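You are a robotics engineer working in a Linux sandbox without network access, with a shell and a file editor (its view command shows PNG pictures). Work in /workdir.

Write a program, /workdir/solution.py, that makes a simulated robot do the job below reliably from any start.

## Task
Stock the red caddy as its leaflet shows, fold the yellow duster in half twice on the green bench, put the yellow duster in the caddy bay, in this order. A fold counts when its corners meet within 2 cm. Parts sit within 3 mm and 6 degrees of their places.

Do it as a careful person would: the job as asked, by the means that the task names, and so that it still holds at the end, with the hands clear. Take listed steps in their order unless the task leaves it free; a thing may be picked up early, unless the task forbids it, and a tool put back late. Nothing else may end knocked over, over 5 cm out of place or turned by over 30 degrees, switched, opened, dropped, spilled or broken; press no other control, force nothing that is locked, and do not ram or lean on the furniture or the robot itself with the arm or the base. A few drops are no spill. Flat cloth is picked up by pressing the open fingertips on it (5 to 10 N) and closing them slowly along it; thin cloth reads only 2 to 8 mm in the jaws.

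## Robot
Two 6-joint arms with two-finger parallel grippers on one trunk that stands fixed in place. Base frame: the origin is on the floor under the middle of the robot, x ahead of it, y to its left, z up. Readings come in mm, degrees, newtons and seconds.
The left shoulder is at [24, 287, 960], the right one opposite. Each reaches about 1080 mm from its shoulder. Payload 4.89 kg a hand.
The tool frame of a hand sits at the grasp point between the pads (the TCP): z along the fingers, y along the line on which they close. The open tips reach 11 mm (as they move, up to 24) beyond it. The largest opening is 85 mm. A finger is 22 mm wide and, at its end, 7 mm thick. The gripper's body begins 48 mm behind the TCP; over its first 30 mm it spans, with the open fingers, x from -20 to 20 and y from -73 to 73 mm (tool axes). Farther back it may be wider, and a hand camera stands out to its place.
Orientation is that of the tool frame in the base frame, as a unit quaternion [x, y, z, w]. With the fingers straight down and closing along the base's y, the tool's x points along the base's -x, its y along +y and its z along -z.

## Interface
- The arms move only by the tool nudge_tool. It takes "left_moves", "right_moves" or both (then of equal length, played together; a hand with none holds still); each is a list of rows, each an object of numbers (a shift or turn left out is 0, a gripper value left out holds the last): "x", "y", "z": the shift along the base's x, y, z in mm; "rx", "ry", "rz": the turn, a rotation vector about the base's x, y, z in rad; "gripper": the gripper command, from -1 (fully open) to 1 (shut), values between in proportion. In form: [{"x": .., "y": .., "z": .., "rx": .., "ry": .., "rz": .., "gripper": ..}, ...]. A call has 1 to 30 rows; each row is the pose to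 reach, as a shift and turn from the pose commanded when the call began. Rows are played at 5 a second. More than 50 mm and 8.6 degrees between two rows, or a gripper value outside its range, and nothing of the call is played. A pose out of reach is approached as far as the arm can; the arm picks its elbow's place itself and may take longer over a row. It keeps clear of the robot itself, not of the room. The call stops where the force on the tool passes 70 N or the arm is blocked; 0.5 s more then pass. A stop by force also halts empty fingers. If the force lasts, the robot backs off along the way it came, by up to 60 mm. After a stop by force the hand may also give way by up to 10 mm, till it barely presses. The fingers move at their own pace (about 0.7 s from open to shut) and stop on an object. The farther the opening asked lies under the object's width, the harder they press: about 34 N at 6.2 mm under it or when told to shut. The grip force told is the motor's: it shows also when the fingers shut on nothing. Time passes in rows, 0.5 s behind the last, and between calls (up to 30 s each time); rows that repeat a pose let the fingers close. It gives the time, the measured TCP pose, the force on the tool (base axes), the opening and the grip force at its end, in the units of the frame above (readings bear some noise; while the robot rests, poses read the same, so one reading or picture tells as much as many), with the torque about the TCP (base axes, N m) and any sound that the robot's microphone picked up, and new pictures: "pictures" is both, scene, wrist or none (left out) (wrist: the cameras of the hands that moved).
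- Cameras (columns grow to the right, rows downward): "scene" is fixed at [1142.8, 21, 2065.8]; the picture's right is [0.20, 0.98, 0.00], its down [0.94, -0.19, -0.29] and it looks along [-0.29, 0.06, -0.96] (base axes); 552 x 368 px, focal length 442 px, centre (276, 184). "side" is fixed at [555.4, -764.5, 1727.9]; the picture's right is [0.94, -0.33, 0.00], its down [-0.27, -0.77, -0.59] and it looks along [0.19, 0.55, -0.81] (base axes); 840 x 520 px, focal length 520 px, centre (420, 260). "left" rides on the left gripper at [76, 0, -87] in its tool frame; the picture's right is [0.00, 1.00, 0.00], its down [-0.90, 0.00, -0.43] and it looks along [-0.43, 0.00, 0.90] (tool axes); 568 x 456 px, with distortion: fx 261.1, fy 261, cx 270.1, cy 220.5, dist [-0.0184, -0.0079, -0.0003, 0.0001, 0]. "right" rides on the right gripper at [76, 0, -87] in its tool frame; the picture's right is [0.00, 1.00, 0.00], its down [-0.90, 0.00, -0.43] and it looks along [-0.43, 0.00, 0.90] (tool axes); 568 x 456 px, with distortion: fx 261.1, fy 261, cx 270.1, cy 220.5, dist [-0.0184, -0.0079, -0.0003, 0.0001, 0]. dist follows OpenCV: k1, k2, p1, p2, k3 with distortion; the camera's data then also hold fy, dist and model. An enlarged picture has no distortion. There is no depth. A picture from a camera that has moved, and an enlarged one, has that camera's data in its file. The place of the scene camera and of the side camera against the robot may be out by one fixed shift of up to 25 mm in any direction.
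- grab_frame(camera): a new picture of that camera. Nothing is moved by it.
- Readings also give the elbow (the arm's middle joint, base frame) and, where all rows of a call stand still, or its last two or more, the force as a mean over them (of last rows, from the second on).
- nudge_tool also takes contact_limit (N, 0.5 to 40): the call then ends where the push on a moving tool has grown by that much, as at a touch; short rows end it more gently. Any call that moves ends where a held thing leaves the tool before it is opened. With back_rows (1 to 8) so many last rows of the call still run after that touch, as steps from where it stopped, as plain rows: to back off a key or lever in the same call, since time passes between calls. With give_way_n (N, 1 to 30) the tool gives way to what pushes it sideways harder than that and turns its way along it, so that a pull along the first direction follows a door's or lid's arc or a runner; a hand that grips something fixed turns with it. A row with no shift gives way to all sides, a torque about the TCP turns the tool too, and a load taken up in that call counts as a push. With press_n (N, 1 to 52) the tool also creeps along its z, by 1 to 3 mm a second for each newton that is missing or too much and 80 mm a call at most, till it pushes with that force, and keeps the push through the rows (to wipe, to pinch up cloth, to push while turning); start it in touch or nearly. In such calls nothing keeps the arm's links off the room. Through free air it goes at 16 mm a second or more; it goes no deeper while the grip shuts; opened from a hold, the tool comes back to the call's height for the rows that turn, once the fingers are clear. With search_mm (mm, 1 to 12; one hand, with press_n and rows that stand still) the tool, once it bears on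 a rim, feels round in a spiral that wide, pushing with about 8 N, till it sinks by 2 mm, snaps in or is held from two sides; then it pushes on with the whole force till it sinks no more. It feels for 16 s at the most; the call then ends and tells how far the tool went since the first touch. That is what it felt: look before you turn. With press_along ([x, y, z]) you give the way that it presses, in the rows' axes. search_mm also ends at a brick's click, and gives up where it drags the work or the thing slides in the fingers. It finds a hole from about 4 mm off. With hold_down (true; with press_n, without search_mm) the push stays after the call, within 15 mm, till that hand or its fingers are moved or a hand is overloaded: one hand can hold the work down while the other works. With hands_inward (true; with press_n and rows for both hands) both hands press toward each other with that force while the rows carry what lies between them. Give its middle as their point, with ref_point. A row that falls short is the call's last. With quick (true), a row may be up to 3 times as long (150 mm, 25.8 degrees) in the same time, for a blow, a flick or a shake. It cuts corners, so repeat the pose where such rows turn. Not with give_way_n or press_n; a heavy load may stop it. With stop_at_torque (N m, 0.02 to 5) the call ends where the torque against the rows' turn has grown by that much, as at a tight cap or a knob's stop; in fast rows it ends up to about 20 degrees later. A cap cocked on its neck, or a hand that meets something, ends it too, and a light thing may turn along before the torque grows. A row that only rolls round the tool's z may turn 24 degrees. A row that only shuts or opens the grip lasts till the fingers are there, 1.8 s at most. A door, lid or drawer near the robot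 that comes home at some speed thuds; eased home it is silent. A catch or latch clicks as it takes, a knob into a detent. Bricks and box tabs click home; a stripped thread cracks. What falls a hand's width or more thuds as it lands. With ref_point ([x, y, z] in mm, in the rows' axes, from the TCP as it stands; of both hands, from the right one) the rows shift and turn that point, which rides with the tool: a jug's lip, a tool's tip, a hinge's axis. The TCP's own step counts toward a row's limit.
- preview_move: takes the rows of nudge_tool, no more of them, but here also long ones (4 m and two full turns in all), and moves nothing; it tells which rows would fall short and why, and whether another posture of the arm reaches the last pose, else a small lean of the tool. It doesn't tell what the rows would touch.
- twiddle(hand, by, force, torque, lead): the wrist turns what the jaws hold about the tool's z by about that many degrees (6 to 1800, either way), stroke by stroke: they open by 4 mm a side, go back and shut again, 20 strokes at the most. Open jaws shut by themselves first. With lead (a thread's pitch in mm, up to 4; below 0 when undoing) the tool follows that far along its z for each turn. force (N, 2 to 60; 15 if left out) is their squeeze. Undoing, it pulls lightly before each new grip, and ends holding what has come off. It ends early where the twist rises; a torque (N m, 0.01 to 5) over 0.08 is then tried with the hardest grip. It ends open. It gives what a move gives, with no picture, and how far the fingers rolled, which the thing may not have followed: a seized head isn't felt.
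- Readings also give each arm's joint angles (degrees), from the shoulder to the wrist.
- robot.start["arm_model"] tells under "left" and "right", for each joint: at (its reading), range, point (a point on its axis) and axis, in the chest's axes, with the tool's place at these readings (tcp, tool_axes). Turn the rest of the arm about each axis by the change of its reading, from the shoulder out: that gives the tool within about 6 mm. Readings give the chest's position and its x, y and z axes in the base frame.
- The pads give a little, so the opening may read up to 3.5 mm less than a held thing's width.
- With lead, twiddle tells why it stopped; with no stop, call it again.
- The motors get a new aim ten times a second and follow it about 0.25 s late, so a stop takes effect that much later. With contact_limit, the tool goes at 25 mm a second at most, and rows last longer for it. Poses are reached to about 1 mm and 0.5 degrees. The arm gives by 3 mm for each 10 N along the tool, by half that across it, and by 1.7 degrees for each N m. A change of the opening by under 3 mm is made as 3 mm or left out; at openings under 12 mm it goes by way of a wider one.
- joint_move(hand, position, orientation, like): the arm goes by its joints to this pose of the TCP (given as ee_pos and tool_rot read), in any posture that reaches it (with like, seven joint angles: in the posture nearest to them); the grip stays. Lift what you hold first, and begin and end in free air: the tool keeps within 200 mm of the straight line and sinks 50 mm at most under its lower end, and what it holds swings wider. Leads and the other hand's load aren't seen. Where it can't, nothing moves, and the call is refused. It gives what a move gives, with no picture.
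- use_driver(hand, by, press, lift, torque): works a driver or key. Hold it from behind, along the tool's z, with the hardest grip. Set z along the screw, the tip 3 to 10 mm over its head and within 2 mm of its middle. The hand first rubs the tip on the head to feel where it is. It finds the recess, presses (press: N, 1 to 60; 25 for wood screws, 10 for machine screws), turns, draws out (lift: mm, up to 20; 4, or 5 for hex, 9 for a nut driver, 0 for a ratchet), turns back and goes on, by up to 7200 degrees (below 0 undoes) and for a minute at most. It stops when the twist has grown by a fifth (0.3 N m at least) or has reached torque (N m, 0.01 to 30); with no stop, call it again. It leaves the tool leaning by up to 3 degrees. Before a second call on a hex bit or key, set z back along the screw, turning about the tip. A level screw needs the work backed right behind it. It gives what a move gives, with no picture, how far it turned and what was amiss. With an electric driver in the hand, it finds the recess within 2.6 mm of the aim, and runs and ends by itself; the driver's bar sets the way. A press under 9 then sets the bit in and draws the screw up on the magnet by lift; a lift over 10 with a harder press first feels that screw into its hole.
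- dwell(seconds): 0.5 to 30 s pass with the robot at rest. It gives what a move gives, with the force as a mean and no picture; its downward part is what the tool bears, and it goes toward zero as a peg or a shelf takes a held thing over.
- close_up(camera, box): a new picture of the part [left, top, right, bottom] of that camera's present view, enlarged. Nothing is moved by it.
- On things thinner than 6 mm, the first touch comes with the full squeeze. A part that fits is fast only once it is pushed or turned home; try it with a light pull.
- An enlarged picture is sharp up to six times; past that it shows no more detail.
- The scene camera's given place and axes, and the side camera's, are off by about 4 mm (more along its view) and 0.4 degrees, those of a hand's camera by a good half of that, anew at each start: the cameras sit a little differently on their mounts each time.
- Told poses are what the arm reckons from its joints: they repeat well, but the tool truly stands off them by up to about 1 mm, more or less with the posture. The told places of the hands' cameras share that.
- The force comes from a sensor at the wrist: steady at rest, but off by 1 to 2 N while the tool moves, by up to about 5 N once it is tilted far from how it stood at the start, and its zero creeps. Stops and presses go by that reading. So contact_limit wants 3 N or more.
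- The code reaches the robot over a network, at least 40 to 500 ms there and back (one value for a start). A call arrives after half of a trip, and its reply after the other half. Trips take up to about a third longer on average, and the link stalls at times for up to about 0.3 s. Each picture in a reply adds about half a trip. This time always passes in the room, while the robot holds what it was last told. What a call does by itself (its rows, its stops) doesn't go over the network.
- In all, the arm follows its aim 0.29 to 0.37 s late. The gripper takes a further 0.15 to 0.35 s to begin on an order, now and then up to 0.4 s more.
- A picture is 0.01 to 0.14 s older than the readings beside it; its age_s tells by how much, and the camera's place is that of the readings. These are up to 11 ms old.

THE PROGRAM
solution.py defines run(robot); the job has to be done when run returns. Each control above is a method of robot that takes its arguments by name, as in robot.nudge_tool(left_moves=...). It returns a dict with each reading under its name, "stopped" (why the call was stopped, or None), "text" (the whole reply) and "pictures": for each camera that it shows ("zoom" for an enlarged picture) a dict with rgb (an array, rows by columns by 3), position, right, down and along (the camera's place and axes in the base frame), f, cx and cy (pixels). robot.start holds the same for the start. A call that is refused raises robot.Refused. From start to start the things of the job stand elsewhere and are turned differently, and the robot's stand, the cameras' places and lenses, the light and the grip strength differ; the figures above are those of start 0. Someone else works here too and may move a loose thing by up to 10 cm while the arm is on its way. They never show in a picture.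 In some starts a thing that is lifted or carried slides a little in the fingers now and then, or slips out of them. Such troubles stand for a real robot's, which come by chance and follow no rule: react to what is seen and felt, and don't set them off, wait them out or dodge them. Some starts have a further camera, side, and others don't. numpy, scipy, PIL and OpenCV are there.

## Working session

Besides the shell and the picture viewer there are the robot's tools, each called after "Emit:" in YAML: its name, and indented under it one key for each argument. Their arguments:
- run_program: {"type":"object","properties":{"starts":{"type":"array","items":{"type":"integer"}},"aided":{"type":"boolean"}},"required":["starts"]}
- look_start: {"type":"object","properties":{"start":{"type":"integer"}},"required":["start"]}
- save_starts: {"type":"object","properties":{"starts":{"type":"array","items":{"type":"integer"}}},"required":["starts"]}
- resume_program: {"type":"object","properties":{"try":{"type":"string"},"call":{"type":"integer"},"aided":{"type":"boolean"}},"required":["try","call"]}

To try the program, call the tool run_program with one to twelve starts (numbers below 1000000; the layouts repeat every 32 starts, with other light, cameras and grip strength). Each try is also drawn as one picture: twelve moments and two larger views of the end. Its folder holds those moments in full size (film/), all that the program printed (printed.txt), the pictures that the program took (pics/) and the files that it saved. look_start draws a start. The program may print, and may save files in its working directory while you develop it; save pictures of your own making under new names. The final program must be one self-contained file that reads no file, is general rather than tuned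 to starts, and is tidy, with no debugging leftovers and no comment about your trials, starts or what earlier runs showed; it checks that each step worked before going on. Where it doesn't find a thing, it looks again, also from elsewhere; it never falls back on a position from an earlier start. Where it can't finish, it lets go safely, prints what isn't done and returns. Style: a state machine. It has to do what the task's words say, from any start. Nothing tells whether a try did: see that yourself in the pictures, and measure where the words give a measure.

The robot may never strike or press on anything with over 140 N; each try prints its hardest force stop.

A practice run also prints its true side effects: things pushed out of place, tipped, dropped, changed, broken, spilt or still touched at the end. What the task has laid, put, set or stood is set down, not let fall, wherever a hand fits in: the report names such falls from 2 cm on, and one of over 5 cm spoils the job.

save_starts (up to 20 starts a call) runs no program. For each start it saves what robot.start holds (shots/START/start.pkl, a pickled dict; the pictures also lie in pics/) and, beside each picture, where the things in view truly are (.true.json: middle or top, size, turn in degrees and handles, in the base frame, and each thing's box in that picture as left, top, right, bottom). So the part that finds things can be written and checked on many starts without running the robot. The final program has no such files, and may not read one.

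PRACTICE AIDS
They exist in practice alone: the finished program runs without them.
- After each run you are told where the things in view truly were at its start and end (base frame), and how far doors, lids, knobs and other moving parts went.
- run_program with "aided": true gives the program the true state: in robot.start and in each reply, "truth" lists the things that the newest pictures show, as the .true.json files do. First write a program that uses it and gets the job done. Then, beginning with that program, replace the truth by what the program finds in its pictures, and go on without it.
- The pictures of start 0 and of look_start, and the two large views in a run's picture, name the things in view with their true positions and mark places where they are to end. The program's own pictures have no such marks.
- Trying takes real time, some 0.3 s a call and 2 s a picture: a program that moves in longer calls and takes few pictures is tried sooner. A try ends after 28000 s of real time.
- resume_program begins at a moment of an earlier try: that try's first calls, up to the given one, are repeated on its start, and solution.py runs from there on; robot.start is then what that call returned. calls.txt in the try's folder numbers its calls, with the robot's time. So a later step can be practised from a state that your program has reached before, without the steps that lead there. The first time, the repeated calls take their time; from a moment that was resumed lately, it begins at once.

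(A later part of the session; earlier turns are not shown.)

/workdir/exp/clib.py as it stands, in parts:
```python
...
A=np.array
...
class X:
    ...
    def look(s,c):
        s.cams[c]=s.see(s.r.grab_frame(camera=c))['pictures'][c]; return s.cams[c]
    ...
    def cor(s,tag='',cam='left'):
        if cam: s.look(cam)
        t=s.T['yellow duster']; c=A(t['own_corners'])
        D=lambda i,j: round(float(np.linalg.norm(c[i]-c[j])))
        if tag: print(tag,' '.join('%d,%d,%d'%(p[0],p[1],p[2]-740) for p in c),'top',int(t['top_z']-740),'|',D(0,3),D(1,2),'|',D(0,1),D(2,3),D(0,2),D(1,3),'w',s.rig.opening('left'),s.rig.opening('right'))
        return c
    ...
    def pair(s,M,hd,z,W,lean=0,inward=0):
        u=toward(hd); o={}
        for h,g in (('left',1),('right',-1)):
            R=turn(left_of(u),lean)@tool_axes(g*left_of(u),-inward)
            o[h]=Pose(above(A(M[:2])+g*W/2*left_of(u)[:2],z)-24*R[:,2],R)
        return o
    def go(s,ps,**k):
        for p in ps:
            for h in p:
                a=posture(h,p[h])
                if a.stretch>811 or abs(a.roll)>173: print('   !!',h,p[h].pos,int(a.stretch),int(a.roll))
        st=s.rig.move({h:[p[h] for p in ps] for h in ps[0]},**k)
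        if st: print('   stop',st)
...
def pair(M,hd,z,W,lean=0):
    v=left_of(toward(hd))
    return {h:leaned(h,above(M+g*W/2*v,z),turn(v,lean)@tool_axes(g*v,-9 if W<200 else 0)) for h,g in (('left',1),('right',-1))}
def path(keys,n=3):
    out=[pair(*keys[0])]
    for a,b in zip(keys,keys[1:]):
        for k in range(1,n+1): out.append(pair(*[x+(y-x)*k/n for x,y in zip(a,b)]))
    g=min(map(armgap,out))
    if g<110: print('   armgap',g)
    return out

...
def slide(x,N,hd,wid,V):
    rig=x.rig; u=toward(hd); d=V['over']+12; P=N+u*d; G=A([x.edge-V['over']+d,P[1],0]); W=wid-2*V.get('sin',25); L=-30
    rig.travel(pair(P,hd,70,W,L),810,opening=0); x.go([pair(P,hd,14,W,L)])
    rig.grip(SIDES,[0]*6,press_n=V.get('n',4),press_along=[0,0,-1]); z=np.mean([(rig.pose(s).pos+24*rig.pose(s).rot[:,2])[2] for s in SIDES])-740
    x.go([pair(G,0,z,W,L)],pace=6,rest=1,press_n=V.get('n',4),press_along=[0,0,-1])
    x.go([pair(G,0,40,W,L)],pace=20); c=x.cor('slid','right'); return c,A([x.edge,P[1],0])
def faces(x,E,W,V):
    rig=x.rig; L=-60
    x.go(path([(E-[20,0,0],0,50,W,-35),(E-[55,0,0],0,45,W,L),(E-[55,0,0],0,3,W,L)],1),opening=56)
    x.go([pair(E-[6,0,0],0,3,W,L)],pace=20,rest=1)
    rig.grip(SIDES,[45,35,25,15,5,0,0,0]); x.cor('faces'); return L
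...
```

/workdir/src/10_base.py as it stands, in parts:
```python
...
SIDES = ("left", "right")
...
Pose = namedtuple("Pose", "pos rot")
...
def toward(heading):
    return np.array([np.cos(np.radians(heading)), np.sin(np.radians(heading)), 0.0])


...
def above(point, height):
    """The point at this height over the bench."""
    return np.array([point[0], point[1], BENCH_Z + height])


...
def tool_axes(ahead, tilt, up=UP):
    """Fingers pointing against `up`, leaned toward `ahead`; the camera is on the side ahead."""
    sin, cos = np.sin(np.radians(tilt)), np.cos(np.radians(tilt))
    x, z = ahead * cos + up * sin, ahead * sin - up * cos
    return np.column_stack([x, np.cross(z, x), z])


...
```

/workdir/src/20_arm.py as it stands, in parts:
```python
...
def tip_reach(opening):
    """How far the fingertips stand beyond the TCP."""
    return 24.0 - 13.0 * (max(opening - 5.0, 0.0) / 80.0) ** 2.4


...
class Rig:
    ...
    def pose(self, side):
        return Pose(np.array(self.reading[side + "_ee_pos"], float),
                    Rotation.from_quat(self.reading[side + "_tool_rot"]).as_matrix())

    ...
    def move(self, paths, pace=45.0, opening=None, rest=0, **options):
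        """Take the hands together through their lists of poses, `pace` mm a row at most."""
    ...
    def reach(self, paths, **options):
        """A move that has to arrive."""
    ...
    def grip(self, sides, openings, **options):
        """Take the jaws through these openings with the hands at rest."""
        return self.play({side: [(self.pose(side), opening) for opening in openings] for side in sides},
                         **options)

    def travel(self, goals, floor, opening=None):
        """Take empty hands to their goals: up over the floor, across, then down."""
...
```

```bash
cd /workdir; sed -n 34,44p runs/022_start6/calls.txt | tr '\n' ';'; cat > exp/c9.py <<'E'
MODE='twist'
def run(robot):
    x=X(robot); rig=x.rig; c=x.cor('in',None); V=dict(over=28,n=4); dep=22; wid=146; W=wid-32; u=toward(0)
    C=c.mean(axis=0)-[72,wid/2,0]; hang=146-dep; B=x.cad.origin+[0,45,0]
    if MODE=='twist':
        w=80; at=lambda P,hd,z:Pose(above(P,z+tip_reach(w)),tool_axes(toward(hd),0))
        rig.travel({'right':Pose(A([520,-250,950.]),tool_axes(toward(-120),0))},860)
        C=C+[5,10,0]
        rig.travel({'left':at(C,135,80)},820,opening=w); rig.reach({'left':[at(C,135,18)]})
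        rig.grip(['left'],[w]*6,press_n=4); z=rig.pose('left').pos[2]-740-tip_reach(w)
        G=A([x.edge-28+83,C[1],0])
        rig.move({'left':[at(C,165,z),at(C,195,z),at(C,225,z),at(G,225,z)]},pace=8,rest=1,press_n=4)
        rig.move({'left':[at(G,225,100)]},pace=20); c=x.cor('twisted','left')
        E=A([x.edge,c[:,1].mean()-wid/2,0]); rig.travel(pair(E,0,100,W,-30),840)
    else: c,E=slide(x,C-[72,0,0],0,wid,V)
    L=faces(x,E,W,V); l=-40
    x.go(path([(E-u*6,0,3,W,L),(E-u*6,0,60,W,-45),(E+u*30,0,hang+130,W,l),(B+u*10,0,hang+130,W,l),(B+u*65,0,hang+20,W,l)]),pace=20,rest=3); x.cor('hang')
    x.go(path([(B+u*65,0,hang+20,W,l),(B+u*40,0,hang-15,W,l),(B-u*20,0,55,W,l),(B-u*45,0,24,W,l)]),pace=12)
    x.rig.grip(SIDES,[12,20,20] if MODE=='twist' else [18,26,26])
    x.go([pair(B-u*72,0,44,W,l)],pace=8); x.go([pair(B-u*72,0,170,W,-20)],opening=70); x.cor('stowed'); x.look('right')
E
./mk exp/clib.py exp/c9.py
```

```text
34 82.8 s nudge_tool;35 83.1 s grab_frame;36 85.7 s nudge_tool;37 87.1 s nudge_tool;38 88.8 s nudge_tool;39 89.2 s grab_frame;40 89.5 s grab_frame;41 92.3 s nudge_tool;42 93.5 s nudge_tool;43 95.5 s nudge_tool;44 98.6 s nudge_tool;
```

```bash
cd /workdir; ls; ls runs; cat mk; wc -l src/* exp/*; cat src/10_base.py
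```

```text
exp
mk
pics
runs
shots
solution.py
src
start0
tools
004_start3
005_start3
006_start3
007_start7
008_start7
009_start7
010_start7
011_start0
012_start10
012_start19
012_start7
013_start19
014_start7
015_start7
016_start18
016_start20
016_start21
016_start3
016_start6
016_start7
017_start0
017_start14
017_start21
017_start3
017_start6
017_start7
018_start21
018_start3
018_start6
018_start7
019_start21
019_start3
019_start6
019_start7
020_start21
020_start3
020_start6
020_start7
021_start21
021_start3
021_start6
021_start7
022_start6
023_start6
024_start6
#!/bin/bash
cd /workdir; cat src/[1-8]*.py "$@" > solution.py
  157 src/10_base.py
  233 src/20_arm.py
  118 src/30_plan.py
   44 exp/a1.py
    6 exp/a2.py
   14 exp/a3.py
   17 exp/c1.py
   39 exp/c2.py
   28 exp/c3.py
   43 exp/c4.py
   12 exp/c5.py
   16 exp/c6.py
   20 exp/c7.py
   28 exp/c8.py
   20 exp/c9.py
  104 exp/clib.py
   16 exp/e1.py
   19 exp/e2.py
   30 exp/e3.py
   16 exp/e4.py
   18 exp/e5.py
  105 exp/lib.py
 1103 total
"""Stock the red caddy, fold the yellow duster in half twice and lay it in the caddy's bay.

Lengths are in mm, angles in degrees, places in the robot's base frame.
"""
from collections import namedtuple

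import cv2
import numpy as np
from scipy import ndimage
from scipy.spatial.transform import Rotation

SIDES = ("left", "right")
UP = np.array([0.0, 0.0, 1.0])
BENCH_Z = 740.0

# The caddy in its own axes: from the bay's middle on the bench, toward the rack, leftward, up.
BAY_HALF = (106.5, 146.0)
CADDY_NEAR, CADDY_FAR, CADDY_HALF_WIDTH = -110.5, 175.5, 150.0
FLOOR_HEIGHT, RIM_HEIGHT, CHAMFER = 4.0, 26.0, 1.5
HOLE_ROW = 141.0

# profile: (radius, height) from the foot up; bands: (from, to, colour) along the height;
# grips: heights at which the pads may take it; hole: its place along the rack and its radius.
Bottle = namedtuple("Bottle", "name profile bands grips hole hole_radius")
BOTTLES = (  # in the order of the leaflet's steps
    Bottle("oil dropper", ((17, 0), (17, 60), (9.3, 70), (9.3, 82), (5, 82), (1.8, 102)),
           ((0, 70, "orange"), (70, 102, "red")), (48, 52), 125.0, 17.9),
    Bottle("thread locker", ((9.5, 0), (9.5, 48), (7, 48), (7, 56), (3, 70)),
           ((0, 48, "blue"), (48, 70, "white")), (45,), 80.0, 10.4),
    Bottle("grease pot", ((23, 0), (23, 37), (24, 37), (24, 54), (23, 55)),
           ((37, 55, "green"),), (46,), 29.7, 23.9),
    Bottle("sealant stick", ((12, 0), (12, 74), (11, 75)),
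           ((0, 75, "yellow"),), (58, 64), -23.0, 12.9),
    Bottle("leak tester", ((20, 0), (20, 66), (13, 76), (13, 94)),
           ((0, 76, "white"), (76, 94, "blue")), (52, 57), -73.0, 20.9),
    Bottle("graphite puffer", ((14.5, 0), (14.5, 74.5), (13, 76)),
           ((0, 76, "black"),), (58, 65), -126.0, 15.4),
)

Pose = namedtuple("Pose", "pos rot")
Stand = namedtuple("Stand", "foot axis")


class Setback(Exception):
    """A step did not work; the state machine decides how to go on."""


# ---------------------------------------------------------------- geometry

def unit(v):
    v = np.asarray(v, float)
    return v / np.linalg.norm(v, axis=-1, keepdims=True)


def span(a, b):
    """The distance between two points as seen from above."""
    return float(np.hypot(a[0] - b[0], a[1] - b[1]))


def level(v):
    return unit([v[0], v[1], 0.0])


def toward(heading):
    return np.array([np.cos(np.radians(heading)), np.sin(np.radians(heading)), 0.0])


def heading_of(v):
    return float(np.degrees(np.arctan2(v[1], v[0])))


def left_of(v):
    return np.cross(UP, v)


def above(point, height):
    """The point at this height over the bench."""
    return np.array([point[0], point[1], BENCH_Z + height])


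def turn(axis, angle):
    return Rotation.from_rotvec(unit(axis) * np.radians(angle)).as_matrix()


def rotation_between(a, b):
    return Rotation.from_matrix(b @ a.T).as_rotvec()


def blend(a, b, share):
    rot = Rotation.from_rotvec(share * rotation_between(a.rot, b.rot)).as_matrix() @ a.rot
    return Pose(a.pos + share * (b.pos - a.pos), rot)


def shifted(pose, by):
    return Pose(pose.pos + by, pose.rot)


def tool_axes(ahead, tilt, up=UP):
    """Fingers pointing against `up`, leaned toward `ahead`; the camera is on the side ahead."""
    sin, cos = np.sin(np.radians(tilt)), np.cos(np.radians(tilt))
    x, z = ahead * cos + up * sin, ahead * sin - up * cos
    return np.column_stack([x, np.cross(z, x), z])


def across(axis):
    """Two unit vectors square to the axis and to each other."""
    first = unit(np.cross(axis, [0.0, 1.0, 0.0] if abs(axis[2]) > 0.7 else UP))
    return first, np.cross(axis, first)


def bottle_radius(bottle):
    return max(radius for radius, _ in bottle.profile)


def bottle_height(bottle):
    return bottle.profile[-1][1]


def radius_at(bottle, height):
    radii, heights = np.transpose(bottle.profile)
    return np.interp(height, heights, radii, left=-1.0, right=-1.0)


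def upright(stand):
    return stand.axis[2] > 0.9


class Caddy:
    """Where the caddy stands."""

    def __init__(self, x, y, heading):
        self.place = np.array([x, y, heading], float)
        self.origin = above((x, y), 0.0)
        self.ahead = toward(heading)
        self.axes = np.array([self.ahead, left_of(self.ahead), UP])

    def to_base(self, local):
        return self.origin + np.asarray(local, float) @ self.axes

    def to_local(self, points):
        return (np.asarray(points, float) - self.origin) @ self.axes.T

    def seat(self, bottle):
        """Where this bottle's foot belongs."""
        return self.to_base([HOLE_ROW, bottle.hole, FLOOR_HEIGHT])

    def covers(self, points, margin=0.0):
        u, v, _ = np.moveaxis(self.to_local(points), -1, 0)
        return ((u > CADDY_NEAR - margin) & (u < CADDY_FAR + margin)
                & (np.abs(v) < CADDY_HALF_WIDTH + margin))

    def ground(self, points):
        """The height of what a thing would rest on at these places."""
        on_rack = self.to_local(points)[..., 0] > BAY_HALF[0]
        return BENCH_Z + self.covers(points) * np.where(on_rack, RIM_HEIGHT, FLOOR_HEIGHT)
```

```bash
cd /workdir; cat src/20_arm.py src/30_plan.py
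```

```text
# ---------------------------------------------------------------- the arms' shape and reach

SHOULDER = {"left": np.array([60.0, 420.0, 960.0]), "right": np.array([60.0, -420.0, 960.0])}
WRIST_OFFSET = {"left": -134.0, "right": 134.0}
UPPER_ARM, FOREARM, WRIST_LINK, TOOL_LENGTH = 425.0, 392.0, 100.0, 242.0
LONGEST_STRETCH, WIDEST_ROLL, WIDEST_OPENING = 811.0, 170.0, 85.0
CAMERA_ON_TOOL = np.array([76.0, 0.0, -87.0])
CAMERA_LEAN = 25.5

Posture = namedtuple("Posture", "stretch roll sway links")


def tip_reach(opening):
    """How far the fingertips stand beyond the TCP."""
    return 24.0 - 13.0 * (max(opening - 5.0, 0.0) / 80.0) ** 2.4


def wrist_axes(side, pos, fingers):
    """The wrist's middle, the arm's outward and sideways axes, and the wrist link's axis."""
    wrist = pos - TOOL_LENGTH * fingers
    out = wrist - SHOULDER[side]
    skew = np.arcsin(np.clip(WRIST_OFFSET[side] / np.hypot(out[0], out[1]), -1.0, 1.0))
    radial = toward(heading_of(out) - np.degrees(skew))
    sideways = left_of(radial)
    return wrist, radial, sideways, unit(np.cross(fingers, sideways))


def posture(side, pose):
    """How far the arm is stretched, its last joint rolled and its tool swayed, and its links."""
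    fingers = pose.rot[:, 2]
    wrist, radial, sideways, link = wrist_axes(side, pose.pos, fingers)
    knee = wrist - WRIST_LINK * link
    out, rise = (knee - SHOULDER[side]) @ radial, knee[2] - SHOULDER[side][2]
    stretch = np.hypot(out, rise)
    bend = (UPPER_ARM ** 2 + stretch ** 2 - FOREARM ** 2) / (2 * UPPER_ARM * stretch)
    slope = np.arctan2(rise, out) + np.arccos(np.clip(bend, -1.0, 1.0))
    elbow = SHOULDER[side] + UPPER_ARM * (radial * np.cos(slope) + UP * np.sin(slope))
    offset = WRIST_OFFSET[side] * sideways
    links = ((elbow, knee - offset), (knee - 1.25 * offset, knee),
             (knee - 25 * link, wrist), (wrist - 25 * fingers, wrist + 95 * fingers))
    roll = np.degrees(np.arctan2(link @ pose.rot[:, 1], -link @ pose.rot[:, 0]))
    return Posture(stretch, roll, np.degrees(np.arcsin(fingers @ sideways)), links)


def reachable(side, pose):
    arm = posture(side, pose)
    return 250 < arm.stretch < LONGEST_STRETCH and abs(arm.roll) < WIDEST_ROLL and abs(arm.sway) < 60


def rolled(side, pos, fingers, roll):
    """The pose with these fingers and this angle of the last joint."""
    x = turn(fingers, roll) @ -wrist_axes(side, pos, fingers)[3]
    return Pose(pos, np.column_stack([x, np.cross(fingers, x), fingers]))


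def hand_boxes(opening):
    """The gripper as boxes in tool axes: their lower and their upper corners."""
    gap, tip = opening / 2, tip_reach(opening)
    finger = [(11, gap, gap + 7, tip - 38, tip),
              (11, gap + 7, gap + 12.5, tip - 38, tip - 6),
              (18, gap - 2, gap + 18, tip - 50, tip - 37),
              (18, gap - 2, gap + 33, tip - 62, tip - 43),
              (20, 10, (gap + 33 + 62 + 0.16 * opening) / 2, tip - 80, tip - 60),
              (20, 10, 62 + 0.16 * opening, -96, tip - 78)]
    boxes = [((-x, y0, z0), (x, y1, z1)) for x, y0, y1, z0, z1 in finger]
    boxes += [((-x, -y1, z0), (x, -y0, z1)) for x, y0, y1, z0, z1 in finger]
    boxes += [((-20, -32, -104), (20, 32, -48)), ((-38, -38, -160), (38, 38, -103)),
              ((-56, -18, -122), (-28, 18, -84)), ((37, -18, -128), (100, 18, -84))]
    return np.array(boxes, float).transpose(1, 0, 2)


def box_corners(boxes):
    picks = np.array([[i, j, k] for i in (0, 1) for j in (0, 1) for k in (0, 1)], bool)
    return np.where(picks, boxes[1][:, None], boxes[0][:, None])


def hand_gap(pose, opening, points):
    """The least distance from the gripper to the points."""
    local = (points - pose.pos) @ pose.rot
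    local = local[np.linalg.norm(local - [20, 0, -65], axis=1) < 150]
    if not len(local):
        return 50.0
    low, high = hand_boxes(opening)
    outside = np.maximum(low - local[:, None], local[:, None] - high).clip(min=0)
    return float(np.sqrt((outside ** 2).sum(axis=2).min()))


def lowest_point(pose, opening):
    return float(pose.pos[2] + (box_corners(hand_boxes(opening)) @ pose.rot[2]).min())


def link_gap(side, pose, points, radius=48.0):
    """The least distance from the forearm and the wrist to the points."""
    gap = np.inf
    for a, b in posture(side, pose).links:
        share = np.clip((points - a) @ (b - a) / ((b - a) @ (b - a)), 0, 1)
        gap = min(gap, np.linalg.norm(points - a - share[:, None] * (b - a), axis=1).min())
    return float(gap - radius)


def bottle_points(bottle, stand, step=5.0, around=20):
    """Points all over a bottle's skin."""
    top = bottle_height(bottle)
    heights = np.linspace(0, top, int(top / step) + 1)
    radii = np.append(radius_at(bottle, heights), [bottle.profile[-1][0] / 2, 0.0])
    heights = np.append(heights, [top, top])
    angles = np.linspace(0, 2 * np.pi, around, endpoint=False)
    first, second = across(stand.axis)
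    ring = np.outer(np.cos(angles), first) + np.outer(np.sin(angles), second)
    return (stand.foot + heights[:, None, None] * stand.axis + radii[:, None, None] * ring).reshape(-1, 3)


def grid(us, vs, heights):
    return np.stack(np.meshgrid(us, vs, heights), axis=-1).reshape(-1, 3)


def caddy_points(caddy):
    """Points on the caddy's walls and rack, and on a slope behind it for the leaflet."""
    lengthwise = np.arange(CADDY_NEAR, CADDY_FAR, 6.0)
    crosswise = np.linspace(-CADDY_HALF_WIDTH, CADDY_HALF_WIDTH, 51)
    wall = [RIM_HEIGHT / 2, RIM_HEIGHT]
    leaflet = grid([CADDY_FAR + 15], np.arange(-330, 331, 20.0), np.arange(0, 270, 20.0))
    leaflet[:, 0] += 0.55 * leaflet[:, 2]
    return caddy.to_base(np.vstack([
        grid(lengthwise, [-CADDY_HALF_WIDTH, -BAY_HALF[1], BAY_HALF[1], CADDY_HALF_WIDTH], wall),
        grid([CADDY_NEAR, -BAY_HALF[0], BAY_HALF[0]], crosswise, wall),
        grid(np.linspace(BAY_HALF[0], CADDY_FAR, 10), crosswise, [RIM_HEIGHT]), leaflet]))


# ---------------------------------------------------------------- moving

class Rig:
    """The robot's controls, in absolute poses."""

    def __init__(self, robot):
        self.robot = robot
        self.reading = robot.start

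    def pose(self, side):
        return Pose(np.array(self.reading[side + "_ee_pos"], float),
                    Rotation.from_quat(self.reading[side + "_tool_rot"]).as_matrix())

    def opening(self, side):
        return self.reading[side + "_grip_width"]

    def force(self, side):
        return np.array(self.reading[side + "_force"], float)

    def picture(self, camera):
        return self.robot.grab_frame(camera=camera)["pictures"][camera]

    def close_up(self, camera, box):
        return self.robot.close_up(camera=camera, box=[int(edge) for edge in box])["pictures"]["zoom"]

    def play(self, steps, **options):
        """Play rows of (pose, opening) for each side; gives the reason of a stop, or None."""
        base = {side: self.pose(side) for side in steps}
        for first in range(0, len(next(iter(steps.values()))), 30):
            moves = {}
            for side, rows in steps.items():
                part = rows[first:first + 30]
                moves[side + "_moves"] = [self.row(base[side], *row) for row in part]
                base[side] = part[-1][0]
            self.reading = self.robot.nudge_tool(**moves, **options)
            if self.reading["stopped"]:
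                return self.reading["stopped"]
        return None

    @staticmethod
    def row(base, pose, opening):
        change = np.concatenate([pose.pos - base.pos, rotation_between(base.rot, pose.rot)])
        row = dict(zip(("x", "y", "z", "rx", "ry", "rz"), (round(float(c), 5) for c in change)))
        if opening is not None:
            row["gripper"] = float(np.clip(1 - 2 * opening / WIDEST_OPENING, -1, 1))
        return row

    def move(self, paths, pace=45.0, opening=None, rest=0, **options):
        """Take the hands together through their lists of poses, `pace` mm a row at most."""
        steps = {side: [] for side in paths}
        here = {side: self.pose(side) for side in paths}
        for goals in zip(*paths.values()):
            goals = dict(zip(paths, goals))
            count = max(1, int(np.ceil(max(
                max(np.linalg.norm(goals[side].pos - here[side].pos) / pace,
                    np.degrees(np.linalg.norm(rotation_between(here[side].rot, goals[side].rot))) / 8.0)
                for side in paths))))
            for side in paths:
                steps[side] += [(blend(here[side], goals[side], (k + 1) / count), opening)
                                for k in range(count)]
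            here = goals
        return self.play({side: rows + rows[-1:] * rest for side, rows in steps.items()}, **options)

    def reach(self, paths, **options):
        """A move that has to arrive."""
        stop = self.move(paths, **options)
        if stop:
            raise Setback(stop)
        for side, path in paths.items():
            if np.linalg.norm(self.pose(side).pos - path[-1].pos) > 8:
                raise Setback(f"the {side} hand fell short")

    def settle(self, side, goal, within=0.35):
        """Take out what is left between the hand and its goal."""
        for _ in range(3):
            if np.linalg.norm(self.pose(side).pos - goal.pos) < within:
                return
            self.reach({side: [goal]}, pace=10.0, rest=1)

    def grip(self, sides, openings, **options):
        """Take the jaws through these openings with the hands at rest."""
        return self.play({side: [(self.pose(side), opening) for opening in openings] for side in sides},
                         **options)

    def travel(self, goals, floor, opening=None):
        """Take empty hands to their goals: up over the floor, across, then down."""
        paths = {}
        legs = 1
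        for side, goal in goals.items():
            legs = max(legs, int(abs(posture(side, goal).roll - posture(side, self.pose(side)).roll) / 38) + 1,
                       int(span(goal.pos, self.pose(side).pos) / 220) + 1)
        for side, goal in goals.items():
            start = self.pose(side)
            rolls = posture(side, start).roll, posture(side, goal).roll
            path = []
            for share in np.linspace(0, 1, legs + 1):
                pos = start.pos + share * (goal.pos - start.pos)
                fingers = unit(start.rot[:, 2] + share * (goal.rot[:, 2] - start.rot[:, 2]))
                pos[2] = max(pos[2], floor + 26)
                path.append(rolled(side, pos, fingers, rolls[0] + share * (rolls[1] - rolls[0])))
            paths[side] = path + [goal]
        self.reach(paths, opening=opening)


# ---------------------------------------------------------------- planning a bottle's way

Grasp = namedtuple("Grasp", "tilt height depth")
Plan = namedtuple("Plan", "score side grasp pick place")
PICK_SLACK, RELEASE_SLACK = 20.0, 7.0


def grasp_pose(stand, ahead, grasp):
    rot = tool_axes(ahead, grasp.tilt, stand.axis)
    return Pose(stand.foot + grasp.height * stand.axis - grasp.depth * rot[:, 2], rot)


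class Room:
    """What the hand has to keep clear of while it handles one bottle."""

    def __init__(self, caddy, others, bench_edge):
        self.caddy, self.bench_edge = caddy, bench_edge
        self.bottles = np.vstack([np.zeros((1, 3))] + [bottle_points(*other) for other in others.items()])
        self.fixed = caddy_points(caddy)
        self.coarse = np.vstack([self.bottles[::5], self.fixed[::5]])

    def gap(self, side, pose, opening):
        """The room around the arm; close to the bench and the caddy a small gap will do."""
        lowest_link = min([np.inf] + [end[2] for link in posture(side, pose).links for end in link
                                      if end[0] > self.bench_edge - 60])
        return min(hand_gap(pose, opening, self.bottles),
                   3 * hand_gap(pose, opening, self.fixed),
                   5 * (lowest_point(pose, opening) - self.caddy.ground(pose.pos).clip(max=BENCH_Z + FLOOR_HEIGHT)),
                   link_gap(side, pose, self.coarse) / 2, (lowest_link - 48 - BENCH_Z) / 2)


def grasps_for(bottle, stand):
    if upright(stand):
        return [Grasp(tilt, height, 6.0) for tilt in (30, 36, 42, 22, 12) for height in bottle.grips]
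    radius = bottle.profile[0][0]
    tip = tip_reach(2 * radius)
    depths = {tilt: tip - (radius - 2 - 11 * np.cos(np.radians(tilt))) / np.sin(np.radians(tilt))
              for tilt in (58, 66, 74)}
    return [Grasp(tilt, bottle.grips[0] - 6, max(depth, 6.0)) for tilt, depth in depths.items()]


def holds_at(room, side, stand, grasp, opening, lift):
    """The poses for a grasp on a bottle that the arm reaches, each with a score."""
    found = []
    for ahead in [toward(h) for h in range(-130, 131, 8)] if upright(stand) else [-UP]:
        pose = grasp_pose(stand, ahead, grasp)
        if not (reachable(side, pose) and reachable(side, shifted(pose, lift * UP))):
            continue
        arm = posture(side, pose)
        strain = max(arm.stretch - 790, 0) / 8 + abs(arm.sway) / 25 + max(abs(arm.roll) - 163, 0) / 4
        found.append((min(room.gap(side, pose, opening), 12.0), strain, pose))
    return found


def joins(side, pick, place):
    """Whether the wrist can turn straight from one pose to the other."""
    path = [shifted(blend(pick, place, share), 70 * UP) for share in np.linspace(0, 1, 9)]
    rolls = [posture(side, pose).roll for pose in path]
    return all(reachable(side, pose) for pose in path) and np.abs(np.diff(rolls)).max() < 60


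def plan_move(room, bottle, stand, goal, sides=SIDES, least_gap=2.5):
    """The best way to take a bottle from where it is and stand it with its foot at the goal."""
    best = None
    width = 2 * bottle_radius(bottle)
    own_skin = bottle_points(bottle, stand)
    for side in sides:
        for grasp in grasps_for(bottle, stand):
            places = holds_at(room, side, Stand(goal, UP), grasp, width + RELEASE_SLACK, 70)
            places = [place for place in places if place[0] > least_gap]
            picks = holds_at(room, side, stand, grasp, width + PICK_SLACK, 70) if places else []
            picks = [pick for pick in picks
                     if pick[0] > least_gap and hand_gap(pick[2], width + PICK_SLACK, own_skin) > 3]
            pairs = [(min(pick[0], place[0]) + 0.2 * (pick[0] + place[0]) - pick[1] - place[1]
                      - abs(grasp.tilt - 30) / 8, pick[2], place[2]) for pick in picks for place in places]
            for score, pick, place in sorted(pairs, key=lambda pair: -pair[0]):
                if best and score <= best.score:
                    break
                if joins(side, pick, place):
                    best = Plan(score, side, grasp, pick, place)
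    return best


def low_route(room, side, bottle, held, corners):
    """Poses along the corners, each no higher than hand and bottle need to pass over things."""
    width = 2 * bottle_radius(bottle)
    skin = bottle_points(bottle, held, step=12.0, around=10)
    wanted = min(10.0, room.gap(side, corners[0], width) - 1, room.gap(side, corners[-1], width) - 1)

    def passes(pose):
        points = pose.pos + skin @ pose.rot.T
        near = room.bottles[np.linalg.norm(room.bottles - points.mean(axis=0), axis=1) < 90]
        return (points[:, 2].min() > BENCH_Z + RIM_HEIGHT + 7 and room.gap(side, pose, width) > wanted
                and not (len(near) and np.linalg.norm(points[:, None] - near, axis=2).min() < 11))

    route = [corners[0]]
    for a, b in zip(corners, corners[1:]):
        count = int(max(span(a.pos, b.pos) / 18, np.linalg.norm(rotation_between(a.rot, b.rot)) / 0.12)) + 1
        route += [blend(a, b, (k + 1) / count) for k in range(count)]
    lifts = [next((lift for lift in range(0, 160, 5) if passes(shifted(pose, lift * UP))), 160)
             for pose in route]
    lifts = ndimage.maximum_filter1d(lifts, 3, mode="nearest")
    return [shifted(pose, lift * UP) for pose, lift in zip(route, lifts)]


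def carry_route(room, side, bottle, held, pick, place):
    """The lowest of a few ways from over the pick to over the place."""
    caddy = room.caddy
    doorstep = shifted(place, -60 * caddy.ahead)
    inner = np.array([BAY_HALF[0] - 60, BAY_HALF[1] - 60, 0.0])
    in_bay = caddy.to_base(caddy.to_local(pick.pos).clip(-inner, inner))
    detour = Pose(np.append(in_bay[:2], pick.pos[2]), pick.rot)
    routes = [low_route(room, side, bottle, held, corners)
              for corners in ([pick, doorstep, place], [pick, detour, doorstep, place], [pick, place])]
    routes = [route for route in routes if all(reachable(side, pose) for pose in route)] or routes[-1:]
    return min(routes, key=lambda route: sum(pose.pos[2] - pick.pos[2] - 25 for pose in route))
```

```bash
cd /workdir; cat exp/clib.py exp/c7.py exp/c8.py exp/c9.py
```

```text
np.set_printoptions(precision=1, suppress=True, linewidth=200)
A=np.array
def prj(p,X):
    d=np.asarray(X,float)-p['position']
    z=d@p['along']; x=d@p['right']/z; y=d@p['down']/z
    return np.stack([p['cx']+p['f']*x,p['cy']+p['f']*y],-1)
class X:
    def __init__(s,robot):
        s.r=robot; s.rig=Rig(robot); s.T={}; s.cams={}; s.look('scene')
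        s.cad=Caddy(*s.T['caddy bay']['top'][:2],0); s.edge=s.T['green bench']['top'][0]-340
    def see(s,r):
        for t in r.get('truth') or []: s.T[t['name']]=t
        return r
    def look(s,c):
        s.cams[c]=s.see(s.r.grab_frame(camera=c))['pictures'][c]; return s.cams[c]
    def zoom(s,cam,P,half):
        p=s.cams[cam] if cam in ('scene','side') and cam in s.cams else s.look(cam)
        c=prj(p,P); H,W=p['rgb'].shape[:2]; hw=half*p['f']/np.linalg.norm(A(P)-p['position']); hh=hw*H/W
        c=np.clip(c,[hw,hh],[W-hw,H-hh])
        return s.see(s.r.close_up(camera=cam,box=[int(c[0]-hw),int(c[1]-hh),int(c[0]+hw),int(c[1]+hh)]))['pictures']['zoom']
    def cor(s,tag='',cam='left'):
        if cam: s.look(cam)
        t=s.T['yellow duster']; c=A(t['own_corners'])
        D=lambda i,j: round(float(np.linalg.norm(c[i]-c[j])))
        if tag: print(tag,' '.join('%d,%d,%d'%(p[0],p[1],p[2]-740) for p in c),'top',int(t['top_z']-740),'|',D(0,3),D(1,2),'|',D(0,1),D(2,3),D(0,2),D(1,3),'w',s.rig.opening('left'),s.rig.opening('right'))
        return c
    def pinch(s,P,R,w,n=7,rows=10):
        rig=s.rig
        rig.travel({h:Pose(above(P[h],60),R[h]) for h in P},790,opening=w)
        rig.reach({h:[Pose(above(P[h],33),R[h])] for h in P})
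        rig.grip(list(P),[w]*5,press_n=n)
        print('  touch',[(rig.pose(h).pos,rig.force(h)[2]) for h in P])
        st=rig.grip(list(P),list(np.linspace(w,0,rows))+[0,0],press_n=n)
        print('  pinched',[(rig.opening(h),rig.reading[h+'_grip_force']) for h in P],st)
    def pair(s,M,hd,z,W,lean=0,inward=0):
        u=toward(hd); o={}
        for h,g in (('left',1),('right',-1)):
            R=turn(left_of(u),lean)@tool_axes(g*left_of(u),-inward)
            o[h]=Pose(above(A(M[:2])+g*W/2*left_of(u)[:2],z)-24*R[:,2],R)
        return o
    def go(s,ps,**k):
        for p in ps:
            for h in p:
                a=posture(h,p[h])
                if a.stretch>811 or abs(a.roll)>173: print('   !!',h,p[h].pos,int(a.stretch),int(a.roll))
        st=s.rig.move({h:[p[h] for p in ps] for h in ps[0]},**k)
        if st: print('   stop',st)
def leaned(side,tip,rot):
    axis=left_of(level(tip-SHOULDER[side]))
    for lean in range(0,46,2):
        R=turn(axis,-lean)@rot; p=Pose(tip-24*R[:,2],R)
        if posture(side,p).stretch<800: break
    return p
def armgap(p):
    S=[np.vstack([np.linspace(a,b,15) for a,b in posture(h,p[h]).links]) for h in SIDES]
    return np.linalg.norm(S[0][:,None]-S[1],axis=2).min()
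def pair(M,hd,z,W,lean=0):
    v=left_of(toward(hd))
    return {h:leaned(h,above(M+g*W/2*v,z),turn(v,lean)@tool_axes(g*v,-9 if W<200 else 0)) for h,g in (('left',1),('right',-1))}
def path(keys,n=3):
    out=[pair(*keys[0])]
    for a,b in zip(keys,keys[1:]):
        for k in range(1,n+1): out.append(pair(*[x+(y-x)*k/n for x,y in zip(a,b)]))
    g=min(map(armgap,out))
    if g<110: print('   armgap',g)
    return out

def pinch(x,P,R,w,n=7):
    rig=x.rig; tip=lambda h,z:Pose(above(P[h],z)-22*R[h][:,2],R[h])
    if any(span(rig.pose(h).pos,P[h])>60 for h in P): rig.travel({h:tip(h,120) for h in P},860,opening=w)
    rig.reach({h:[tip(h,40),tip(h,18)] for h in P},opening=w)
    rig.grip(list(P),[w]*7,press_n=n,press_along=[0,0,-1])
    rig.grip(list(P),list(np.linspace(w,0,10))+[0,0],press_n=n,press_along=[0,0,-1])

def fold1(x,V,off):
    rig=x.rig; c=x.cor('',None); ins=13; a=16; W=268
    u=level(c[3]+c[2]-c[0]-c[1]); v=left_of(u); hd=heading_of(u)
    P={'left':c[0]+level(c[3]-c[0])*a-v*ins,'right':c[1]+level(c[2]-c[1])*a+v*ins}
    y0=max(x.cad.origin[1]+185,80); H=-84; O=A([x.edge+off+148,y0+150,0])
    pinch(x,P,{'left':tool_axes(v,0),'right':tool_axes(-v,0)},42)
    M=(P['left']+P['right'])/2; u=toward(H); K=V.get('K',132)
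    x.go([pair(M,hd,25,span(P['left'],P['right'])),pair(M,hd,50,W)],pace=12)
    x.go(path([(M,hd,50,W),(M+toward(hd)*60,hd,290,W),(O,H,290,W)],4),pace=25,rest=4)
    x.go(path([(O,H,290,W),(O+u*15,H,258,W),(O+u*K,H,272-K,W)]),pace=15); c=x.cor(''); T=(c[2]+c[3])/2; H=heading_of(left_of(c[2]-c[3])); u=toward(H)
    x.go(path([(T+u*p,H,z,W) for p,z in ((125,120),(88,98),(V['e']+18,52))],1),pace=14); c=x.cor(''); T=(c[2]+c[3])/2
    x.go([pair(T+u*V['e'],H,V['h'],W)],pace=10); pass
    rig.grip(SIDES,[10,20,30,40,40])
    rig.move({s:[shifted(rig.pose(s),UP*60)] for s in SIDES},pace=20)
    x.go([pair(T,H,150,W)],opening=70); c=x.cor('fold1'); x.look('right'); return c

def slide(x,N,hd,wid,V):
    rig=x.rig; u=toward(hd); d=V['over']+12; P=N+u*d; G=A([x.edge-V['over']+d,P[1],0]); W=wid-2*V.get('sin',25); L=-30
    rig.travel(pair(P,hd,70,W,L),810,opening=0); x.go([pair(P,hd,14,W,L)])
    rig.grip(SIDES,[0]*6,press_n=V.get('n',4),press_along=[0,0,-1]); z=np.mean([(rig.pose(s).pos+24*rig.pose(s).rot[:,2])[2] for s in SIDES])-740
    x.go([pair(G,0,z,W,L)],pace=6,rest=1,press_n=V.get('n',4),press_along=[0,0,-1])
    x.go([pair(G,0,40,W,L)],pace=20); c=x.cor('slid','right'); return c,A([x.edge,P[1],0])
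def faces(x,E,W,V):
    rig=x.rig; L=-60
    x.go(path([(E-[20,0,0],0,50,W,-35),(E-[55,0,0],0,45,W,L),(E-[55,0,0],0,3,W,L)],1),opening=56)
    x.go([pair(E-[6,0,0],0,3,W,L)],pace=20,rest=1)
    rig.grip(SIDES,[45,35,25,15,5,0,0,0]); x.cor('faces'); return L
def letgo(x,M,z,W,L):
    x.rig.grip(SIDES,[12,12,12])
    x.go([pair(M-[35,0,0],0,z+6,W,L)],pace=8); x.go([pair(M-[35,0,0],0,150,W,-10)],opening=70)
VAR={ (701,452):dict(over=28,K=152,e=38,h=14), (687,395):dict(over=28,K=152,e=34,h=14,n=3), (671,399):dict(over=28,K=146,e=36,h=10,sin=18), (699,284):dict(over=28,K=158,e=36,h=18)}
def run(robot):
    x=X(robot); rig=x.rig; c=x.cor('',None)
    V=VAR[min(VAR,key=lambda k:span(k,c[0]))]; print(V); over=V['over']; dep=over-6
    c=fold1(x,V,10)
    hd=heading_of(c[0]+c[3]-c[1]-c[2]); wid=146; N=(c[1]+c[2])/2-left_of(toward(hd))*wid/2; W=wid-32
    c,E=slide(x,N,hd,wid,V)
    L=faces(x,E,W,V); u=toward(0); O=E+u*14; hang=296-dep
    held=(c[1]+c[2])/2-(E-u*6)
    x.go(path([(E-u*6,0,3,W,L),(E-u*6,0,60,W,-45),(E+u*60,0,hang+20,W,-20),(O-u*20,0,hang+20,W,-20)]),pace=20,rest=4); x.cor('hang')
    x.go(path([(O-u*20,0,hang+20,W,-20),(O-u*15,0,hang-10,W,-20),(O+u*35,0,hang-15,W,-20),(O+u*150,0,hang-140,W,-10)]),pace=15); c=x.cor('laid')
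    T=(c[0]+c[3])/2-[0,held[1],0]
    x.go(path([(T+u*p,0,z,W,l) for p,z,l in ((122,128,-10),(80,102,-25),(45,55,-35))],1),pace=14); c=x.cor(''); T=(c[0]+c[3])/2-[0,held[1],0]
    x.go([pair(T+u*(dep+3),0,17,W,-45)],pace=10); letgo(x,T+u*dep,17,W,-45); c=x.cor('fold2'); x.look('right')
    N=c.mean(axis=0)-[0,wid/2,0]
    c,E=slide(x,N,0,wid,V); L=faces(x,E,W,V); hang=146-dep; B=x.cad.origin+[0,45,0]
    x.go(path([(E-u*6,0,3,W,L),(E-u*6,0,60,W,-45),(E+u*30,0,hang+130,W,-30),(B+u*10,0,hang+130,W,-30),(B+u*62,0,hang+30,W,-25)]),pace=20,rest=3); x.cor('hang')
    x.go(path([(B+u*62,0,hang+30,W,-25),(B+u*55,0,hang-5,W,-25),(B-u*20,0,55,W,-35),(B-u*48,0,24,W,-40)]),pace=12)
    x.rig.grip(SIDES,[12,12,12])
    x.go([pair(B-u*70,0,40,W,-40)],pace=8); x.go([pair(B-u*70,0,170,W,-20)],opening=70); x.cor('stowed'); x.look('right')
MODE='C'
def run(robot):
    x=X(robot); rig=x.rig; c=x.cor('',None); V=dict(over=28,n=4); dep=22; wid=146; W=wid-32; u=toward(0); hang=296-dep
    E=A([x.edge,(c[1][1]+c[2][1])/2-wid/2,0]); L=faces(x,E,W,V); c=x.cor(''); held=(c[1]+c[2])/2-(E-u*6)
    aim=lambda c:(c[0]+c[3])/2-[0,held[1],0]
    if MODE=='A':
        x.go(path([(E-u*6,0,3,W,L),(E-u*25,0,60,W,-45),(E-u*75,0,110,W,-25),(E-u*20,0,150,W,-10)]),pace=15); T=aim(x.cor('drawn'))
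        x.go(path([(T-u*p,0,z,W,l) for p,z,l in ((150,145,-5),(95,115,0),(50,62,5))],1),pace=14); T=aim(x.cor('near'))
        x.go([pair(T-u*14,0,20,W,12)],pace=10); x.cor('over'); rig.grip(SIDES,[12,20,30,30])
        x.go([pair(T+u*5,0,24,W,10)],pace=8); x.go([pair(T,0,150,W,-10)],opening=70); c=x.cor('fold2'); x.look('right')
        N=c.mean(axis=0)-[140,wid/2,0]
    else:
        O=E+u*50
        if MODE=='B':
            x.go(path([(E-u*6,0,3,W,L),(E-u*6,0,60,W,-45),(E+u*40,0,hang+20,W,-20),(E-u*20,0,hang+20,W,-20)]),pace=20,rest=4)
            x.go(path([(E-u*20,0,hang+20,W,-20),(E+u*20,0,hang+3,W,-20),(E+u*100,0,hang-25,W,-20),(O+u*150,0,hang-140,W,-15)]),pace=15)
        else:
            x.go(path([(E-u*6,0,3,W,L),(E-u*25,0,60,W,-45),(E-u*60,0,hang-40,W,-20),(E-u*110,0,hang-50,W,-10),(E-u*70,0,hang-130,W,-20)]),pace=20,rest=3); x.cor('hang')
            x.go(path([(E-u*70,0,hang-130,W,-20),(E+u*170,0,hang-140,W,-15)]),pace=15)
        T=aim(x.cor('laid'))
        x.go(path([(T+u*p,0,z,W,l) for p,z,l in ((122,128,-10),(80,102,-25),(45,55,-35))],1),pace=14); T=aim(x.cor(''))
        x.go([pair(T+u*(dep+3),0,17,W,-45)],pace=10); letgo(x,T+u*dep,17,W,-45); c=x.cor('fold2'); x.look('right')
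        N=c.mean(axis=0)-[0,wid/2,0]
    c,E=slide(x,N,0,wid,V); L=faces(x,E,W,V); hang=146-dep; B=x.cad.origin+[0,45,0]
    x.go(path([(E-u*6,0,3,W,L),(E-u*6,0,60,W,-45),(E+u*30,0,hang+130,W,-30),(B+u*10,0,hang+130,W,-30),(B+u*80,0,hang+20,W,-25)]),pace=20,rest=3); x.cor('hang')
    x.go(path([(B+u*80,0,hang+20,W,-25),(B+u*40,0,hang-15,W,-25),(B-u*25,0,55,W,-35),(B-u*55,0,24,W,-40)]),pace=12)
    x.rig.grip(SIDES,[12,12,12])
    x.go([pair(B-u*75,0,42,W,-40)],pace=8); x.go([pair(B-u*75,0,170,W,-20)],opening=70); x.cor('stowed'); x.look('right')
MODE='twist'
def run(robot):
    x=X(robot); rig=x.rig; c=x.cor('in',None); V=dict(over=28,n=4); dep=22; wid=146; W=wid-32; u=toward(0)
    C=c.mean(axis=0)-[72,wid/2,0]; hang=146-dep; B=x.cad.origin+[0,45,0]
    if MODE=='twist':
        w=80; at=lambda P,hd,z:Pose(above(P,z+tip_reach(w)),tool_axes(toward(hd),0))
        rig.travel({'right':Pose(A([520,-250,950.]),tool_axes(toward(-120),0))},860)
        C=C+[5,10,0]
        rig.travel({'left':at(C,135,80)},820,opening=w); rig.reach({'left':[at(C,135,18)]})
        rig.grip(['left'],[w]*6,press_n=4); z=rig.pose('left').pos[2]-740-tip_reach(w)
        G=A([x.edge-28+83,C[1],0])
        rig.move({'left':[at(C,165,z),at(C,195,z),at(C,225,z),at(G,225,z)]},pace=8,rest=1,press_n=4)
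        rig.move({'left':[at(G,225,100)]},pace=20); c=x.cor('twisted','left')
        E=A([x.edge,c[:,1].mean()-wid/2,0]); rig.travel(pair(E,0,100,W,-30),840)
    else: c,E=slide(x,C-[72,0,0],0,wid,V)
    L=faces(x,E,W,V); l=-40
    x.go(path([(E-u*6,0,3,W,L),(E-u*6,0,60,W,-45),(E+u*30,0,hang+130,W,l),(B+u*10,0,hang+130,W,l),(B+u*65,0,hang+20,W,l)]),pace=20,rest=3); x.cor('hang')
    x.go(path([(B+u*65,0,hang+20,W,l),(B+u*40,0,hang-15,W,l),(B-u*20,0,55,W,l),(B-u*45,0,24,W,l)]),pace=12)
    x.rig.grip(SIDES,[12,20,20] if MODE=='twist' else [18,26,26])
    x.go([pair(B-u*72,0,44,W,l)],pace=8); x.go([pair(B-u*72,0,170,W,-20)],opening=70); x.cor('stowed'); x.look('right')
```

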